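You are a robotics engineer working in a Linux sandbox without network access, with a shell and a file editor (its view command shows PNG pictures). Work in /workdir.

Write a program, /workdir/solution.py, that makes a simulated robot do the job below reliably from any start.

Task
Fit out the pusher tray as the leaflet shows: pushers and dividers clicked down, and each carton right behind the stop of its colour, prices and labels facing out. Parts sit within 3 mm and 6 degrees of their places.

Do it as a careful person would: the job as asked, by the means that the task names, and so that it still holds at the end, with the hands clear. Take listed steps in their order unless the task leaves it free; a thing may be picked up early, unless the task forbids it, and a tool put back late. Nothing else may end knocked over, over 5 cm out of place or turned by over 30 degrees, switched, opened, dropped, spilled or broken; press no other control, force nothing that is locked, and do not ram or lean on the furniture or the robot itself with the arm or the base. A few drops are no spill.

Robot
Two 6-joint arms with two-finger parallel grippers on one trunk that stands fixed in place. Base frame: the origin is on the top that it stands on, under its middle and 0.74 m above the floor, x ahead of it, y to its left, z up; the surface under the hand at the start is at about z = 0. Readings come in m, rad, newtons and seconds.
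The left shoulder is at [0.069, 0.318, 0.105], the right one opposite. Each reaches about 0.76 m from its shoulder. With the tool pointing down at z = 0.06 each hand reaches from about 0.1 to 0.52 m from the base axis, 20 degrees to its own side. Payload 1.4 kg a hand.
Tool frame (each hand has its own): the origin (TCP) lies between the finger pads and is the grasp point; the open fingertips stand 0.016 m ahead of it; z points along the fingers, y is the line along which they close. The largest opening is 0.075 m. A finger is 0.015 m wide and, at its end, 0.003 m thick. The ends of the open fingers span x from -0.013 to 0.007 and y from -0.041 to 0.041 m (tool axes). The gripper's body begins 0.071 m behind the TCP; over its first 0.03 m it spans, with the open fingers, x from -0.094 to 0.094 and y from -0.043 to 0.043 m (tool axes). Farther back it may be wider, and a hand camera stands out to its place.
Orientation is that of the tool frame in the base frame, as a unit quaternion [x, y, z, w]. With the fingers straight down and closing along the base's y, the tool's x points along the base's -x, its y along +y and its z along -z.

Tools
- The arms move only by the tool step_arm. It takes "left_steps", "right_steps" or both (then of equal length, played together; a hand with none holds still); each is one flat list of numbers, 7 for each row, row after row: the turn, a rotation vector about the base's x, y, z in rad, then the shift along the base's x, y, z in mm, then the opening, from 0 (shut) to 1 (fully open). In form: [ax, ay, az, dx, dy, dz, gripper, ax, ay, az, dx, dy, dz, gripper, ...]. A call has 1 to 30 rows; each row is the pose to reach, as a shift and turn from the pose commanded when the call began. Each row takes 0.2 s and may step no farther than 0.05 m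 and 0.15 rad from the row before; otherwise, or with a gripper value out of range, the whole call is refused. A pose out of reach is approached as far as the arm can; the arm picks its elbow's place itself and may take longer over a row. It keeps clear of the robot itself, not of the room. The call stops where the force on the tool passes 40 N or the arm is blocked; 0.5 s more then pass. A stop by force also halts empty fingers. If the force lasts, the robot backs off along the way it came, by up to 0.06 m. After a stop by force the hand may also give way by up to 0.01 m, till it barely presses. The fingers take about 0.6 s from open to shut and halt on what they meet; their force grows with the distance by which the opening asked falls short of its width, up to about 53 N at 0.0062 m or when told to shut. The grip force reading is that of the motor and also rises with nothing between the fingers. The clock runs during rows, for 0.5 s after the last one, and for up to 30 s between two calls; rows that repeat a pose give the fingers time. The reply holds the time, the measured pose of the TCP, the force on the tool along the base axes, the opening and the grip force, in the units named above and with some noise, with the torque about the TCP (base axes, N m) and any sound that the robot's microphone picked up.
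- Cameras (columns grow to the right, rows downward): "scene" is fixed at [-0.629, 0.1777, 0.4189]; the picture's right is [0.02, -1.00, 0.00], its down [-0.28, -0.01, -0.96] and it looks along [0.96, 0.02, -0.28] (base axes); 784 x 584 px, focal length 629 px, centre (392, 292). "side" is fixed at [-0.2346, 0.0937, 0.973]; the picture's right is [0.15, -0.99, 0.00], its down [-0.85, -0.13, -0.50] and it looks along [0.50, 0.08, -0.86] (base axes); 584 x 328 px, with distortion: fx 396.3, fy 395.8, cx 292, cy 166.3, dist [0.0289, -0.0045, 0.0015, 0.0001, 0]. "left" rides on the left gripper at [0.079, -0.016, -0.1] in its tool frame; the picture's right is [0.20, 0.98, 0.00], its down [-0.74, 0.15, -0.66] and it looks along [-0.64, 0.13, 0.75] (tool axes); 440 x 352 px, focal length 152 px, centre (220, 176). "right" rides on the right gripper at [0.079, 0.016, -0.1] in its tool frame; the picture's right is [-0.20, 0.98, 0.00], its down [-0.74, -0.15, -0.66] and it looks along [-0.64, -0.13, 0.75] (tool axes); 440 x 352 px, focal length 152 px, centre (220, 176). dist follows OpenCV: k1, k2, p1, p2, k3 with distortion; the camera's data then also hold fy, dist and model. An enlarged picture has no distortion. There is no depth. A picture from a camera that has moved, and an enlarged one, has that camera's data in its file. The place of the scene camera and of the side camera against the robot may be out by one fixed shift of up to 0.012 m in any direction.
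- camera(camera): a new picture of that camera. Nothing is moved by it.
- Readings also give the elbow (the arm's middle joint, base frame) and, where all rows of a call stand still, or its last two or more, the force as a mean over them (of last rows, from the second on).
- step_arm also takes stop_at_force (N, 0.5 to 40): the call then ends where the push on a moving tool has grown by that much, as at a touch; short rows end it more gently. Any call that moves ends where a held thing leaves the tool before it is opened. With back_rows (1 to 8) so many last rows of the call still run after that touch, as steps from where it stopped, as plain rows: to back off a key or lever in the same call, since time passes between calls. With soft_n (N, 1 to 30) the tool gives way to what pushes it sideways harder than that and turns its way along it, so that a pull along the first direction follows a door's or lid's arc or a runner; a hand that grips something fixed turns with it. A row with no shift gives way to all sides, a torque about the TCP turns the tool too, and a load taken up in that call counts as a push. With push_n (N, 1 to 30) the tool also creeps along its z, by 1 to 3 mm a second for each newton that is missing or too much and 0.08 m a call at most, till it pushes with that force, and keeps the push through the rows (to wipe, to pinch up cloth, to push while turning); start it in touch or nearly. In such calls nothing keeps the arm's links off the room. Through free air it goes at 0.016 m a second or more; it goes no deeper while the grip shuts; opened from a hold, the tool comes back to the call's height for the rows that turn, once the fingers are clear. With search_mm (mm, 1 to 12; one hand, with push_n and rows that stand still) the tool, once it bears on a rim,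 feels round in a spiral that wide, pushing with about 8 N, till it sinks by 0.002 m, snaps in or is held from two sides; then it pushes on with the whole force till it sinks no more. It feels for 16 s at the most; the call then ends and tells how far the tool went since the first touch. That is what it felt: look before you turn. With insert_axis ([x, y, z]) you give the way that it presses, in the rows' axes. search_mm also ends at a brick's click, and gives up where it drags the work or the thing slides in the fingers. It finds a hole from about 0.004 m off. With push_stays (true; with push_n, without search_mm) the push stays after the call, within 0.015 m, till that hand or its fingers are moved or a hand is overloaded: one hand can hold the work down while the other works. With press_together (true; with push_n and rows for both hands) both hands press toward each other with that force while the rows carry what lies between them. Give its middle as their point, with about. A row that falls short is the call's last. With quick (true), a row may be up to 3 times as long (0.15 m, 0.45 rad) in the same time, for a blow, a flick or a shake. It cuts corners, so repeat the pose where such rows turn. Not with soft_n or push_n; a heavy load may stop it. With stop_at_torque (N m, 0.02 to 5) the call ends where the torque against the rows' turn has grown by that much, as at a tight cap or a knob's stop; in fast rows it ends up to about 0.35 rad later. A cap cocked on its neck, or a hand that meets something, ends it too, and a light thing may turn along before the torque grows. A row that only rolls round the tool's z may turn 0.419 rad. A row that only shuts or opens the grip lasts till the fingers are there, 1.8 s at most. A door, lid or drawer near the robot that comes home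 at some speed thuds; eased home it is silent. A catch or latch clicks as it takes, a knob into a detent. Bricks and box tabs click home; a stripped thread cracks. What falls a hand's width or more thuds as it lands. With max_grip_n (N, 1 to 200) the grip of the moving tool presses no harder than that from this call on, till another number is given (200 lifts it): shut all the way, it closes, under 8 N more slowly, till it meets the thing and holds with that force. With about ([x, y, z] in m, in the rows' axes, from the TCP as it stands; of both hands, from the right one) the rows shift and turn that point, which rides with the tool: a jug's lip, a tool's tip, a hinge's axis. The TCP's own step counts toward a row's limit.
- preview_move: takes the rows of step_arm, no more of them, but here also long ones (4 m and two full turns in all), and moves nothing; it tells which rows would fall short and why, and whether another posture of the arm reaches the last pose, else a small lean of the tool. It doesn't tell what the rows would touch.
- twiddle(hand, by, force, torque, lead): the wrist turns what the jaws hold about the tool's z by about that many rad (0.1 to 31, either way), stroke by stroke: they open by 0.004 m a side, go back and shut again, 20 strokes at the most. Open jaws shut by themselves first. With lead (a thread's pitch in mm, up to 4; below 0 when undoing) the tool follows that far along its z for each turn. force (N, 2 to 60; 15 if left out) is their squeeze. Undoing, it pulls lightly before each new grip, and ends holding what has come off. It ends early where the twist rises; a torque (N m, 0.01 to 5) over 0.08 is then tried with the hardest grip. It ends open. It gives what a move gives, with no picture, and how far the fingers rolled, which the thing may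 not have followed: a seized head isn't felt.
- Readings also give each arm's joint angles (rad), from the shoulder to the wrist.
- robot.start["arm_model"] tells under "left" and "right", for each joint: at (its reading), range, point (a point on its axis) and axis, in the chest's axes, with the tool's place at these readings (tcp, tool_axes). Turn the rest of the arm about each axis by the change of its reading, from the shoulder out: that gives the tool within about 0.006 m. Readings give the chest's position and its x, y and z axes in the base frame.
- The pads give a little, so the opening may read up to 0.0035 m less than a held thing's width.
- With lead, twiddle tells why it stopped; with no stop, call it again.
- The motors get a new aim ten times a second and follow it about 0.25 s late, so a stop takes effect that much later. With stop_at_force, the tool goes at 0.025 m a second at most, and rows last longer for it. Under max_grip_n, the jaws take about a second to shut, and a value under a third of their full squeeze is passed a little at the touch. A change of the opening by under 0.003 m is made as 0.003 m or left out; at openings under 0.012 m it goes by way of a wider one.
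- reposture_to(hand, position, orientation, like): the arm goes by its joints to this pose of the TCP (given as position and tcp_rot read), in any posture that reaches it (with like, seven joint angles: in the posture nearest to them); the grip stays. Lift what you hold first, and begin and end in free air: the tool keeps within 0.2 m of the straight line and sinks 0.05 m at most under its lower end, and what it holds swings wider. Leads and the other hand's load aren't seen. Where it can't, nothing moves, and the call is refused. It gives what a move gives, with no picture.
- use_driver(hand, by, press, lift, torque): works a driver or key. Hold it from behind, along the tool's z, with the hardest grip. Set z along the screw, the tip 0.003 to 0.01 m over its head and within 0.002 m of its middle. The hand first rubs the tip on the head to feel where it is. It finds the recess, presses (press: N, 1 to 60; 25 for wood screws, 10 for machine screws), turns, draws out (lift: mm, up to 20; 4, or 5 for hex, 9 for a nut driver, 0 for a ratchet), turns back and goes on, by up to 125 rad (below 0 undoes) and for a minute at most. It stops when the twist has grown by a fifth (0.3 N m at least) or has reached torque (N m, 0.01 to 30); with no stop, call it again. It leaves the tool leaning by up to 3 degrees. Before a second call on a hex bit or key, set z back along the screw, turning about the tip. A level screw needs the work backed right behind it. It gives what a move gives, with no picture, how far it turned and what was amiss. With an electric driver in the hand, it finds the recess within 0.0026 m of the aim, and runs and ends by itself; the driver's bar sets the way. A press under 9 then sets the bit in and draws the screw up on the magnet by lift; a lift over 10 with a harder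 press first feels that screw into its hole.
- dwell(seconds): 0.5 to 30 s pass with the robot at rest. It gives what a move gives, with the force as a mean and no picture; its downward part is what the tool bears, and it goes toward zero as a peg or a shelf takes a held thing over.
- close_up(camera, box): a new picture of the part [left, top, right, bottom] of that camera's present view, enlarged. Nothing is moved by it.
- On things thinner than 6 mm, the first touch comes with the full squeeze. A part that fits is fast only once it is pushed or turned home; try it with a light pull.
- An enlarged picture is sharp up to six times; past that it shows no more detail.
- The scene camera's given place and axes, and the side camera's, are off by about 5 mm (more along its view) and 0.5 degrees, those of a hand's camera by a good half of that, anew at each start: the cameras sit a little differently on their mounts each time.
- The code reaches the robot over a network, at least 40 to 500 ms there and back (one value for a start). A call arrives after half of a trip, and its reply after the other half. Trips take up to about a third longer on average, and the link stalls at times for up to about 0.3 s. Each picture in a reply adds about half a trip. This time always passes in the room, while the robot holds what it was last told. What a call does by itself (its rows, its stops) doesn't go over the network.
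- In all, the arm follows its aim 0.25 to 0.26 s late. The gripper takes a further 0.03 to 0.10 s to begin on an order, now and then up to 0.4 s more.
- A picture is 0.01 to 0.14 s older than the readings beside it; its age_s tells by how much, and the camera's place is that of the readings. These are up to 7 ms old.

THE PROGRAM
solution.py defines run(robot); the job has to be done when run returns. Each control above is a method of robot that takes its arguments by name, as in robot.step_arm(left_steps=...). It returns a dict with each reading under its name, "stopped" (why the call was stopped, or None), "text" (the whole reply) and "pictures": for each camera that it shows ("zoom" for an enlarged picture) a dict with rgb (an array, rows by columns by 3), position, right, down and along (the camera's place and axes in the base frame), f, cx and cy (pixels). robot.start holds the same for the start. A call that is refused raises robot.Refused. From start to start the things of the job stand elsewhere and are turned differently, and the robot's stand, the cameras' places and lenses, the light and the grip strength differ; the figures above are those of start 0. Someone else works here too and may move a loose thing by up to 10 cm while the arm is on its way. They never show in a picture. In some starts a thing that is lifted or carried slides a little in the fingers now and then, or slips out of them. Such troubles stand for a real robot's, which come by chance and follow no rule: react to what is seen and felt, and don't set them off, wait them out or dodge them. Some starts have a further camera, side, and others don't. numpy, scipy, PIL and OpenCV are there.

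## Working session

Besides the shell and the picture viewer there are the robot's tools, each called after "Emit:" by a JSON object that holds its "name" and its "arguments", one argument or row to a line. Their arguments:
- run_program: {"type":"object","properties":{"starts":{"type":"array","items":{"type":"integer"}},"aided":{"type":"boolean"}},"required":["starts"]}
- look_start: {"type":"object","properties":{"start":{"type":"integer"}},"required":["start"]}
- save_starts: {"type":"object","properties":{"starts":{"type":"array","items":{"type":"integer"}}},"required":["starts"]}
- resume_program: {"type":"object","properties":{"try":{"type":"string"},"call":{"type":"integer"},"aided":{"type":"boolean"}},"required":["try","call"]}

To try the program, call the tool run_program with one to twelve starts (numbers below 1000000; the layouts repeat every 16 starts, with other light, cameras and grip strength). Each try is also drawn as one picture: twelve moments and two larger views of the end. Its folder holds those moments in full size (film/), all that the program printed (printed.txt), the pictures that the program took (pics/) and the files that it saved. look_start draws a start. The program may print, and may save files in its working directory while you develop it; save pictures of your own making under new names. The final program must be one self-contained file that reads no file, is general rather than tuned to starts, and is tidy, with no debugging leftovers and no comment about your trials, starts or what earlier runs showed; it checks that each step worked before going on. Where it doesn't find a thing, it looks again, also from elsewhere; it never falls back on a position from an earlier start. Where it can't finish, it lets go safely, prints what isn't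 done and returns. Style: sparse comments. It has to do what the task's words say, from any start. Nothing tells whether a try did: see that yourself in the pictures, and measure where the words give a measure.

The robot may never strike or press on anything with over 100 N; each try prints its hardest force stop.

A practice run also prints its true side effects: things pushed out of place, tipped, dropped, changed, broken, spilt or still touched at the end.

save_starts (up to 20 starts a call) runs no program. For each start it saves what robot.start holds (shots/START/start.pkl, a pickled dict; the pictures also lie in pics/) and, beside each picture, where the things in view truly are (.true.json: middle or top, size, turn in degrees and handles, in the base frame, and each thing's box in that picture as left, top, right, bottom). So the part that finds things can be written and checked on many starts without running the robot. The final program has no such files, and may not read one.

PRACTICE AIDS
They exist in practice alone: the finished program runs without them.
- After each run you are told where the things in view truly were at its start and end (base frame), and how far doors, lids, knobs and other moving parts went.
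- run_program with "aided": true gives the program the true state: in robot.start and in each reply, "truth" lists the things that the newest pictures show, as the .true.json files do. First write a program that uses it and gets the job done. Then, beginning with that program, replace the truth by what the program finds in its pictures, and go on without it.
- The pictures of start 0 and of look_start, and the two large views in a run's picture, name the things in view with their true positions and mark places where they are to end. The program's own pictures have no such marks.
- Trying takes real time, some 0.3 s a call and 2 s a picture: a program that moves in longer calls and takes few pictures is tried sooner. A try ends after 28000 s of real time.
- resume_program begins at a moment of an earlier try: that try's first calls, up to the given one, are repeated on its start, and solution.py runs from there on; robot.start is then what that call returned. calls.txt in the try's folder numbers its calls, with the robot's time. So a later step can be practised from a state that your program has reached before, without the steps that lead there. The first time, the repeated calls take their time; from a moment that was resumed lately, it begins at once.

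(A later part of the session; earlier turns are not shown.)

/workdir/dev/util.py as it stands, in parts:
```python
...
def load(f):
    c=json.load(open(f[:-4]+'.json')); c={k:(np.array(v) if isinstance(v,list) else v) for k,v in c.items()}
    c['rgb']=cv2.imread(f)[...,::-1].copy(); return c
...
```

```bash
cd /workdir; cat dev/x0.py dev/x1.py dev/lay.py dev/util.py; python3 dev/lay.py 2>&1 | cut -c1-220 | head -60
```

```text
import pickle,time
np.set_printoptions(linewidth=200,suppress=True,precision=1)
LOG=open('log.txt','a')
def log(*a): print(*a,file=LOG,flush=True)
U=np.array([1e3]*3+[1/DEG]*3)
DOWN=frame(R=np.array([[0,-1,0],[-1,0,0],[0,0,-1.]]))
def tpose(t):
    T=flat(*t['centre'][:2],t['yaw']*DEG,t['foot_top_z'][0])
    return T@shift(y=.004) if 'tray' in t['name'] else T
def shape_of(n):
    for k,s in(('tray',TRAY),('track',PUSHER),('divider',DIVIDER),('red lane',STOPS['red']),('green lane',STOPS['green']),('blue lane',STOPS['blue']),('hot',CARTONS['red']),('stew',CARTONS['green']),('fish',CARTONS['blue'])):
        if k in n: return s
class X:
    def __init__(s,robot,side):
        s.r=robot; s.a=Arm(robot,side); s.S=[]; s.things=[]; s.held=None; s.n=0
        for t in robot.start.get('truth',[]):
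            if shape_of(t['name']): sp=Spot(tpose(t)); sp.shape=shape_of(t['name']); sp.name=t['name']; s.things.append(sp)
        s.tray=next((t for t in s.things if t.shape is TRAY),None)
    def near(s,shape,x,y): return min((t for t in s.things if t.shape is shape),key=lambda t:np.hypot(*(t.T[:2,3]-(x,y))))
    def shoot(s,zooms=()):
        a=s.a; o=s.r.camera(camera=a.side); d=o['pictures'][a.side]; s.truth=o.get('truth',[]); s.q=backward(a.base,camera_pose(d)@inv(a.mount)); s.C=a.camera(s.q)
        s.pics=[Picture(d)]
        for P,k in zooms:
            u,v=s.pics[0].pixel(place(inv(s.C),P)); w,h=440/k,352/k; l=int(np.clip(u-w/2,0,440-w)); t=int(np.clip(v-h/2,0,352-h))
            s.pics.append(Picture(s.r.close_up(camera=a.side,box=[l,t,int(l+w),int(t+h)])['pictures']['zoom'],s.pics[0].table))
    def views(s,but):
        H=s.a.tool(s.q); o=gripper(H,s.a.gap)+[(t.T if t is not s.held else H@s.G,t.shape) for t in s.things if t is not but]
        return [(p,s.C,o) for p in s.pics]
    def find(s,t,rng,step,pr=(.02,.01,.05,.05)):
        V=s.views(t); best=None
        for w in itertools.product(np.arange(-rng,rng+.01,step)*DEG,repeat=2):
            T=s.C@turn(*w)@inv(s.C)@t.T; F=Fit(V[:1],t.shape,T,belief(T,*pr),np.array([3,2,1.3,.8,.5,.3])*step*1.2,10)
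            if best is None or F.score>best.score: best=F
        F=Fit(V,t.shape,best.T,belief(best.T if pr[1]>.005 else t.T,*pr),[2,1.5,1,.7]); log('find',t.name,round(F.score,2),round(F.seen),offset(t.T,F.T)*U); return F
    def note(s,t,F):
        s.S.append(Sighting(s.a,s.q,t,s.C,F)); adjust([s.a],s.S); s.C=s.a.camera(s.q)
    def show(s,fits,name):
        ims=[]
        for p in s.pics:
            im=cv2.resize(p.rgb.clip(0,255).astype('u1'),None,fx=1.5,fy=1.5,interpolation=cv2.INTER_CUBIC)
            for F in fits:
                for e in F.edges:
                    if e.pic is p:
                        for u,d,w,sc in zip(e.found-e.miss[:,None]*e.normal,e.miss,e.clear,e.scale): cv2.circle(im,tuple(np.round((u*1.5-.5)*8).astype(int)),8,(0,255,0) if abs(d)<np.hypot(.8,.00035*sc) and w>0 else (255,0,0),-1,cv2.LINE_AA,3)
            ims.append(cv2.resize(im,(660,528)))
        cv2.imwrite(name+'.png',np.hstack(ims)[...,::-1])
    def go(s,T,**k):
        q=s.a.joints(T)
        if slack(q)<0: log('LIMIT',q)
        ok=s.a.move([q],**k)
        if not ok: log('STOP',s.a.reply['text'][:300])
    def aimcam(s,P,dist,az,el,roll):
        v=np.array([np.cos(el)*np.cos(az),np.cos(el)*np.sin(az),-np.sin(el)]); x=unit(np.cross(v,UP))*-1
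        C=frame(P-dist*v,np.c_[x,np.cross(v,x),v])@turn(z=roll)@turn(x=-.35); return C@inv(s.a.mount)
    def calibrate(s):
        a=s.a; rng=np.random.default_rng(0); Q=[]; T0=s.tray.T
        while len(Q)<300:
            T=s.aimcam(s.tray.T[:3,3],rng.uniform(.22,.33),rng.uniform(-3.14,3.14),rng.uniform(.9,1.5),rng.uniform(-.5,.5)); q=backward(a.base,T)
            if slack(q)>.08 and T[2,3]>.16 and np.hypot(*(T[:2,3]-a.base[:2]))>.15 and abs(q[4]-1.57)<.7 and T[2,2]<-.6: Q.append(q)
        Q=np.array(Q); ch=[Q[np.abs(Q-a.q).sum(1).argmin()]]
        for i in range(5): ch.append(Q[np.min([np.abs((Q-c)*[2,1,1,1,1.5,.7]).sum(1) for c in ch],0).argmax()])
        for i,q in enumerate(ch):
            a.move([(q+a.q)/2+[0,-.1,-.05,0,0,0],q,q,q]); s.shoot([(s.tray.T[:3,3],2)]); F=s.find(s.tray,6 if i<3 else 2,2)
            if F.score>.4: s.note(s.tray,F)
        log('trim',a.trim[:10]/DEG,a.trim[10:]*U)
        for t in s.things:
            if t is not s.tray: t.T=s.tray.T@inv(T0)@t.T
    def settle(s,T,**k):
        for i in range(3):
            s.a.settle(T,**k); e=offset(T,s.a.tool())*U
            if np.abs(e[:3]).max()<1 and np.abs(e[3:]).max()<.3: break
        log(' settled',i,e)
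    def grab(s,t,G,opening,**k):
        a=s.a; s.go(shift(z=.11)@t.T@G,opening=opening); s.go(shift(z=.075)@t.T@G); a.move([a.joints(shift(z=.075)@t.T@G)]*2); s.shoot([(t.T[:3,3],2)]); F=s.find(t,2,2,(.02,.0015,.008,.05)); s.show([F],'seen%d'%s.n); s.note(t,F)
        T=s.C@s.S[-1].M; s.settle(shift(z=.03)@T@G)
        a.send(a.shaken(np.linspace(a.joints(shift(z=.03)@T@G),a.joints(T@G),20),1,.9)+[a.joints(T@G)]*2); log(' down',offset(T@G,a.tool())*U)
        a.send([a.joints(T@G)]*4,opening=0,**k); log(' shut',a.gap,a.reply[a.side+'_grasp_force'],offset(T@G,a.tool())*U)
        s.held=t; s.G=inv(a.tool())@T; s.go(shift(z=.02)@T@G); s.go(shift(z=.09)@T@G); a.move([a.joints(shift(z=.09)@T@G)]*2); s.shoot(); F=s.heldfit([4,3,2,1.5,1,.7]); s.show([F],'held%d'%s.n); log(' G vs plan',offset(inv(G),s.G)*U); s.n+=1
    def heldfit(s,reaches=(2,1.5,1,.7,.5)):
        H=s.a.tool(s.q); T=H@s.G; F=Fit(s.views(s.held),s.held.shape,T,belief(T,.002,.002,.02,.01),reaches); log(' held',round(F.score,2),round(F.seen),offset(T,F.T)*U,'sd',np.sqrt(np.diag(np.linalg.inv(.2*F.info+np.eye(6))))*U); s.G=inv(H)@F.T; return F
    def measure(s,seat,name,reach=(3,2,1.5,1,.7,.5)):
        t=s.tray; s.shoot([(place(t.T@seat,[0,-.085,.005]),3),(place(t.T@seat,[0,.085,.005]),3)] if s.held.shape in(PUSHER,DIVIDER) else [(place(t.T@seat,[0,0,.015]),3)])
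        F1=s.heldfit(); F=Fit(s.views(t),TRAY,t.T,belief(t.T,.004,.003,.01,.01),reach); s.show([F,F1],name); s.trayT=F.T
        log(' tray',round(F.score,2),round(F.seen),offset(t.T,F.T)*U,'PART-SEAT',offset(F.T@seat,F1.T)*U); return F.T@seat
    def said(s,tag):
        a=s.a; t=a.reply['text']; log(tag,'F',a.force,'gap',a.gap,'stop',a.reply['stopped'],'|',' '.join(l for l in t.split('\n') if not l.startswith(('left','right','chest','clock')))[:300])
    def truthof(s,*names):
        o=s.r.camera(camera='side'); T=[t for t in o['truth'] if 'tray' in t['name']]
        for t in o['truth']:
            if T and t is not T[0] and any(k in t['name'] for k in s.watch) and np.hypot(*(np.array(t['centre'])-T[0]['centre'])[:2])<.125: log('  TRUE',t['name'],(place(inv(tpose(T[0])),t['centre'])*1e3),t.get('yaw',0)-T[0]['yaw'],t.get('tilt'))

    def save(s,name):
        r=s.r; s.r=s.a.robot=None; pickle.dump(dump(s),open('/workdir/dev/'+name+'.pkl','wb')); s.r=s.a.robot=r; log('SAVED',name,'clock',s.a.reply['clock'])
def dump(s):
    return dict(side=s.a.side,arm={k:v for k,v in vars(s.a).items() if k!='robot'},things=[(t.name,t.T) for t in s.things],held=s.held and s.things.index(s.held),G=getattr(s,'G',None),n=s.n,S=[(v.q,s.things.index(v.spot),v.M,v.weight,v.effect) for v in s.S if v.spot is s.tray])
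def restore(robot,name):
    d=pickle.load(open('/workdir/dev/'+name+'.pkl','rb')); s=X.__new__(X); s.r=robot; s.a=Arm.__new__(Arm); vars(s.a).update(d['arm']); s.a.robot=robot; s.things=[]; s.S=[]
    for n,T in d['things']: sp=Spot(T); sp.shape=shape_of(n); sp.name=n; s.things.append(sp)
    s.tray=next(t for t in s.things if t.shape is TRAY); s.held=d['held'] and s.things[d['held']]; s.G=d['G']; s.n=d['n']
    for q,i,M,w,e in d['S']: v=Sighting.__new__(Sighting); v.arm,v.q,v.spot,v.M,v.weight,v.effect=s.a,q,s.things[i],M,w,e; s.S.append(v)
    return s
def grip(y,z,tilt): return shift(0,y,z)@turn(x=tilt*DEG)@DOWN
def slide(x,T0,T1,n,v=1.0,**k):
    a=x.a; q0,q1=a.joints(T0),a.joints(T1); return a.send(a.shaken(np.linspace(q0,q1,n),v,v)+[q1]*2,**k)
def insert(x,seat,hover,tag,err=(0,0,0),deep=(-.004,-.012,-.02)):
    a=x.a; S=x.tray.T@seat; E=flat(err[0]*MM,err[1]*MM,err[2]*DEG)
    x.go(shift(z=.07)@S@inv(x.G)); x.go(shift(z=hover+.015)@S@inv(x.G))
    for i in range(2):
        x.settle(S@E@shift(z=hover)@inv(x.G)); S=x.measure(seat,tag+'%d'%i)
    x.settle(S@E@shift(z=hover)@inv(x.G)); x.truthof(); z0=hover
    for z in deep:
        slide(x,S@E@shift(z=z0)@inv(x.G),S@E@shift(z=z)@inv(x.G),int(4+abs(z-z0)*1000)); z0=z; x.said('press %g'%z); log('   ',offset(S,a.tool()@x.G)*U); x.truthof()
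    return S
def letgo(x,S,opening):
    a=x.a; T=S@inv(x.G); x.go(T); x.said('relaxed'); a.send([a.joints(T)]*4,opening=opening); x.held.T=S; x.held=None; slide(x,T,shift(z=.03)@T,10); x.go(shift(z=.08)@T); x.truthof()
def run(robot):
    x=restore(robot,'s13p1'); a=x.a; x.watch=['divider']; walls,lanes=lane_places()
    d=x.near(DIVIDER,.352,.452); G=grip(0,.042,0); x.go(shift(z=.11)@d.T@G); x.grab(d,G,.03); x.save('s13d')
    S=insert(x,shift(walls[3]*MM,0,FLOOR*MM),.016,'d',deep=(-.004,-.012,-.02,-.03,-.04)); letgo(x,S,.02); x.save('s13d1'); x.watch=['blue lane']
    d=x.near(STOPS['blue'],.352,.452); G=shift(z=.042)@turn(z=PI/2)@DOWN; x.go(shift(z=.11)@d.T@G); x.grab(d,G,.03); x.save('s13s')
    S=insert(x,shift(lanes[2]*MM,-.0907,FLOOR*MM),.02,'s',deep=(-.004,-.012,-.02,-.03)); letgo(x,S,.02); x.save('s13s1')
import json,glob,numpy as np
def layout(s):
    L=[]
    for g in glob.glob(f'/workdir/shots/{s}/pics/*.true.json'):
        for t in json.load(open(g))['things']:
            if not any(t['name']==u['name'] and np.allclose(t['centre'],u['centre'],atol=.002) for u in L): L.append(t)
    return L
if __name__=='__main__':
  for s in range(16):
    L=layout(s); f=lambda n:' '.join(f"({t['centre'][0]*1e3:.0f},{t['centre'][1]*1e3:.0f},{t['yaw']:.0f}{'L' if t['tilt'] else ''})" for t in L if n in t['name'])
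    print(s,'T',f('tray'),'P',f('track'),'D',f('divider'),'S',f('blue lane'),'C',f('hot'),f('stew'),f('fish'))
import json,pickle,glob,time,sys
np.set_printoptions(linewidth=200,suppress=True,precision=2)
def load(f):
    c=json.load(open(f[:-4]+'.json')); c={k:(np.array(v) if isinstance(v,list) else v) for k,v in c.items()}
    c['rgb']=cv2.imread(f)[...,::-1].copy(); return c
def cam_T(c):
    R = np.array([c['right'], c['down'], c['along']], float).T
    return frame(c['position'], Rotation.from_matrix(R).as_matrix())
def draw(pic,edges=(),k=1,T=None):
    im = cv2.resize(pic.rgb.clip(0,255).astype('u1'), None, fx=k, fy=k, interpolation=cv2.INTER_CUBIC)
    for e in edges:
        if e.pic is not pic: continue
        for u, d, w, s in zip(e.found-e.miss[:,None]*e.normal, e.miss, e.clear, e.scale):
            cv2.circle(im, tuple(np.round((u * k - .5) * 8).astype(int)), 8, (0, 255, 0) if abs(d) < np.hypot(.8,.00035*s) and w > 0 else (255, 0, 0), -1, cv2.LINE_AA, 3)
    return im
def sheet(ims,out,cols=2):
    h=max(i.shape[0] for i in ims); w=max(i.shape[1] for i in ims); S=np.zeros((h*((len(ims)+cols-1)//cols),w*cols,3),'u1')
    for n,i in enumerate(ims): S[n//cols*h:n//cols*h+i.shape[0],n%cols*w:n%cols*w+i.shape[1]]=i
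    cv2.imwrite(out,S[...,::-1])
def fit_dims(items, make, P, free, reaches):
    # items: dict(views=[(pic,C,others)], T, prior)
    P=dict(P); nf=len(free)
    for reach in np.array(reaches)*MM:
        sh=make(P); shs=[make({**P,n:P[n]+.02}) for n in free]
        N=nf+6*len(items); H=np.zeros((N,N)); H[:nf,:nf]=np.eye(nf)*1; g=np.zeros(N); rr=[]
        for ii,it in enumerate(items):
            idx=np.r_[:nf,nf+6*ii:nf+6*ii+6]; T=it['T']; H[np.ix_(idx[nf:],idx[nf:])]+=5*it['prior'][1]; g[idx[nf:]]+=5*it['prior'][1]@offset(T,it['prior'][0])
            it['edges']=[e for e in (Edges(pic,C,T,sh,o) for pic,C,o in it['views']) if len(e.P)]
            for e in it['edges']:
                e.search(T,reach); M=inv(e.C)@T; eye=inv(M)[:3,3]; X=place(M,e.P); n=e.normal; r=e.miss
                G=np.c_[n,-(n*X[:,:2]).sum(1)/X[:,2]]*(e.pic.f/X[:,2:])@M[:3,:3]
                Jp=np.array([((edge_points(s.edges[e.k],e.t,eye)[0]-e.P)*G).sum(1)/.02 if s.edges.shape==sh.edges.shape else 0*r for s in shs]).T
                Jp[np.abs(Jp)>e.scale[:,None]*MM*5]=0
                J=np.c_[Jp,G,np.cross(e.P,G)]
                sd=np.maximum(np.hypot(.4,.00015*e.scale),.4*reach*e.scale); w=e.trust*e.clear/sd**2/(1+(r/sd)**2)
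                H[np.ix_(idx,idx)]+=(J*w[:,None]).T@J; g[idx]+=J.T@(w*r); rr+=list((r/e.scale/MM)[e.clear>.2])
        d=np.linalg.solve(H,g)*1.3
        for i,n in enumerate(free): P[n]+=d[i]
        for ii,it in enumerate(items): it['T']=it['T']@nudge(d[nf+6*ii:nf+6*ii+6])
    sd=np.sqrt(np.diag(np.linalg.inv(H)))
    print('med',np.median(np.abs(rr)).round(3),' '.join(f'{n}={P[n]:.2f}({sd[i]:.2f})' for i,n in enumerate(free)))
    return P
0 T (368,171,-138) P (256,-171,-144) (275,-59,-128) (299,27,43) D (548,233,-145) (579,287,-131) (586,341,-137) (661,371,-149) S (406,471,-116) C (167,55,-142) (187,228,-158) (65,117,-157)
1 T (293,296,-96) P (480,287,156) (358,105,-102) (513,-63,-175) D (409,444,-91) (424,507,-81) (487,562,-85) (508,613,-84) S (251,593,-95) C (156,-62,-83) (189,134,-72) (107,142,-149)
2 T (421,230,-138) P (358,65,-133) (313,-18,-124) (230,-147,-133) D (585,279,-141) (624,318,-134) (610,391,-139) (665,473,-170) S (407,480,-136) C (222,106,-142) (224,242,-46) (133,176,-118)
3 T (383,105,-132) P (516,18,120) (143,-71,-137) (293,-263,-115) D (544,163,-135) (560,210,43L) (656,190,-136) (661,313,-146) S (458,405,-155) C (79,-127,-107) (187,146,-110) (89,106,-164)
4 T (443,204,-138) P (412,4,-134) (347,-35,-135) (257,-85,-132) D (631,231,-129) (664,271,-132) (662,339,-141) (699,398,-117) S (413,449,-150) C (95,86,-107) (288,98,-25) (156,182,-166)
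5 T (242,254,-97) P (388,82,-78) (359,15,-90) (207,-130,145) D (370,400,-90) (368,445,-88) (378,492,-87) (479,541,-89) S (195,521,-74) C (222,25,-60) (83,163,-20) (111,9,-94)
6 T (387,143,-130) P (511,28,127) (184,-56,-164) (274,18,-143) D (554,207,-148) (621,249,-136) (630,291,-134) (693,359,-110) S (487,423,-115) C (105,51,-167) (215,220,-116) (144,120,-148)
7 T (342,104,-93) P (441,-56,-83) (427,-143,-80) (360,-262,-50) D (363,258,-89) (390,312,-91) (479,358,-84) (409,436,-77) S (198,366,-104) C (239,-256,-114) (158,14,-125) (227,-147,7)
8 T (273,305,-90) P (359,146,-85) (305,86,-89) (499,-50,66) D (352,451,-90) (360,507,-93) (349,546,-92) (441,618,-82) S (157,567,-59) C (123,-55,-116) (208,146,14) (129,75,-160)
9 T (395,185,-141) P (343,2,-122) (335,-98,-138) (256,-196,8) D (588,208,-136) (615,233,-135) (647,277,-131L) (722,311,-124) S (430,449,-139) C (144,-127,-126) (237,119,-45) (205,20,175)
10 T (240,121,-137) P (136,-18,50) (-167,-114,-110) (312,-18,140) D (359,196,-135) (449,211,-134) (474,233,-135) (545,305,-150) S (396,377,-125) C (-111,-14,-123) (29,140,117) (10,-121,-138)
11 T (391,171,-133) P (301,44,-135) (262,-27,-148) (142,-143,-59) D (511,285,-132) (567,281,-135) (591,326,-142) (658,404,-126) S (442,466,-133) C (37,105,-160) (165,63,66) (111,153,-109)
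12 T (410,135,-131) P (238,211,-40) (350,-84,-159) (306,-215,56) D (562,214,-136L) (615,233,-135) (621,299,-146) (662,415,-141) S (450,460,-158) C (209,-43,-150) (243,45,0) (111,84,-140)
13 T (276,300,-95) P (338,139,-84) (363,70,-96) (434,-101,144) D (367,452,-97) (365,506,-88) (325,546,-88) (355,615,-76) S (155,574,-106) C (93,24,-101) (152,123,-16) (191,45,-82)
14 T (444,207,-139) P (376,48,54) (344,-40,-127) (231,-187,-95) D (618,239,-132) (642,279,-136) (619,367,-133) (767,327,-104) S (446,435,-130) C (60,76,-131) (282,143,-117) (233,30,-123)
15 T (226,307,-93) P (362,123,-93) (333,64,-88) (342,-94,-151) D (302,451,-96) (307,510,-97) (309,564,-92) (295,654,-69) S (164,590,-91) C (136,23,-62) (183,140,-87) (74,133,-113)
```

View /workdir/start0/pics/000_scene.png

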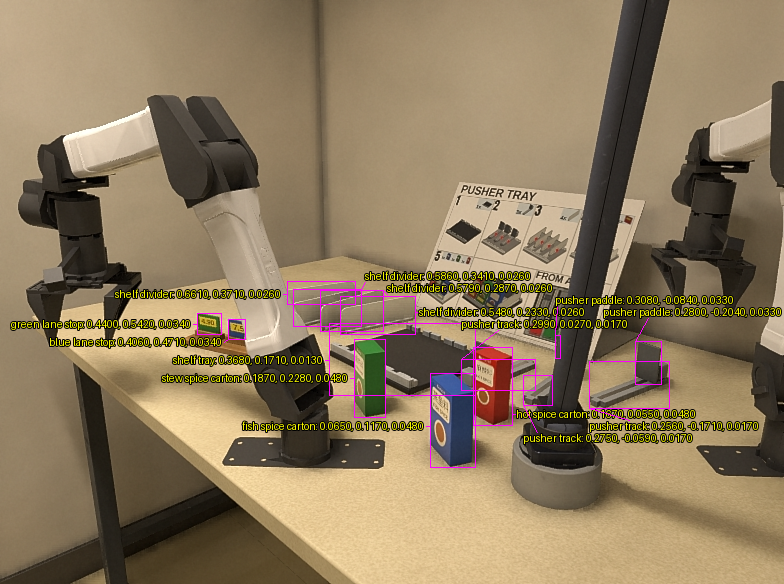

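```bash
cd /workdir; python3 - <<'E'
import json,glob
seen=set()
for g in sorted(glob.glob('shots/13/pics/*.true.json')):
    d=json.load(open(g))
    for t in d['things']:
        if t['name'] not in seen: seen.add(t['name']); print({k:v for k,v in t.items() if k!='box'})
    print([k for k in d if k!='things'])
E
ls runs; ls runs/009_start13 runs/009_start13/pics 2>/dev/null | head -40; ls dev/*.png | head -50
```

```text
{'name': 'shelf tray', 'centre': [0.276, 0.3, 0.013], 'size': [0.212, 0.192, 0.026], 'yaw': -95.0, 'tilt': 0, 'foot_top_z': [0.0, 0.026]}
{'name': 'red lane stop', 'centre': [0.134, 0.499, 0.034], 'size': [0.044, 0.004, 0.044], 'yaw': -106.0, 'tilt': 0, 'foot_top_z': [0.012, 0.056]}
{'name': 'hot spice carton', 'centre': [0.093, 0.024, 0.048], 'size': [0.044, 0.03, 0.096], 'yaw': -101.0, 'tilt': 0, 'foot_top_z': [0.0, 0.096]}
{'name': 'green lane stop', 'centre': [0.177, 0.649, 0.034], 'size': [0.052, 0.004, 0.044], 'yaw': -106.0, 'tilt': 0, 'foot_top_z': [0.012, 0.056]}
{'name': 'stew spice carton', 'centre': [0.152, 0.123, 0.048], 'size': [0.052, 0.03, 0.096], 'yaw': -16.0, 'tilt': 0, 'foot_top_z': [0.0, 0.096]}
{'name': 'blue lane stop', 'centre': [0.155, 0.574, 0.034], 'size': [0.06, 0.004, 0.044], 'yaw': -106.0, 'tilt': 0, 'foot_top_z': [0.012, 0.056]}
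{'name': 'fish spice carton', 'centre': [0.191, 0.045, 0.048], 'size': [0.06, 0.03, 0.096], 'yaw': -82.0, 'tilt': 0, 'foot_top_z': [0.0, 0.096]}
{'name': 'pusher track', 'centre': [0.338, 0.139, 0.017], 'size': [0.028, 0.174, 0.034], 'yaw': -84.0, 'tilt': 0, 'foot_top_z': [0.0, 0.034]}
{'name': 'shelf divider', 'centre': [0.367, 0.452, 0.026], 'size': [0.014, 0.174, 0.052], 'yaw': -97.0, 'tilt': 0, 'foot_top_z': [0.0, 0.052]}
{'name': 'pusher paddle', 'centre': [0.379, 0.144, 0.033], 'moves': 'slides', 'axis': [-0.99, -0.1, 0.0], 'now': 0.0002, 'shut_open': [0.0, 0.114]}
['time_s']
['time_s']
['time_s']
['time_s']
002_start1
003_start13
003_start7
004_start15
005_start7
006_start0
007_start0
008_start13
009_start13
010_start13
011_start13
012_start13
013_start13
014_start10
014_start3
015_start3
016_start16
016_start17
016_start23
016_start25
016_start26
016_start28
016_start30
016_start31
runs/009_start13:
calls.txt
film
film.png
pics
printed.txt
solution.py

runs/009_start13/pics:
041_scene.json
041_scene.png
042_zoom.json
042_zoom.png
043_zoom.json
043_zoom.png
045_zoom.json
045_zoom.png
046_zoom.json
046_zoom.png
048_zoom.json
048_zoom.png
049_zoom.json
049_zoom.pngls: cannot access 'dev/*.png': No such file or directory
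```

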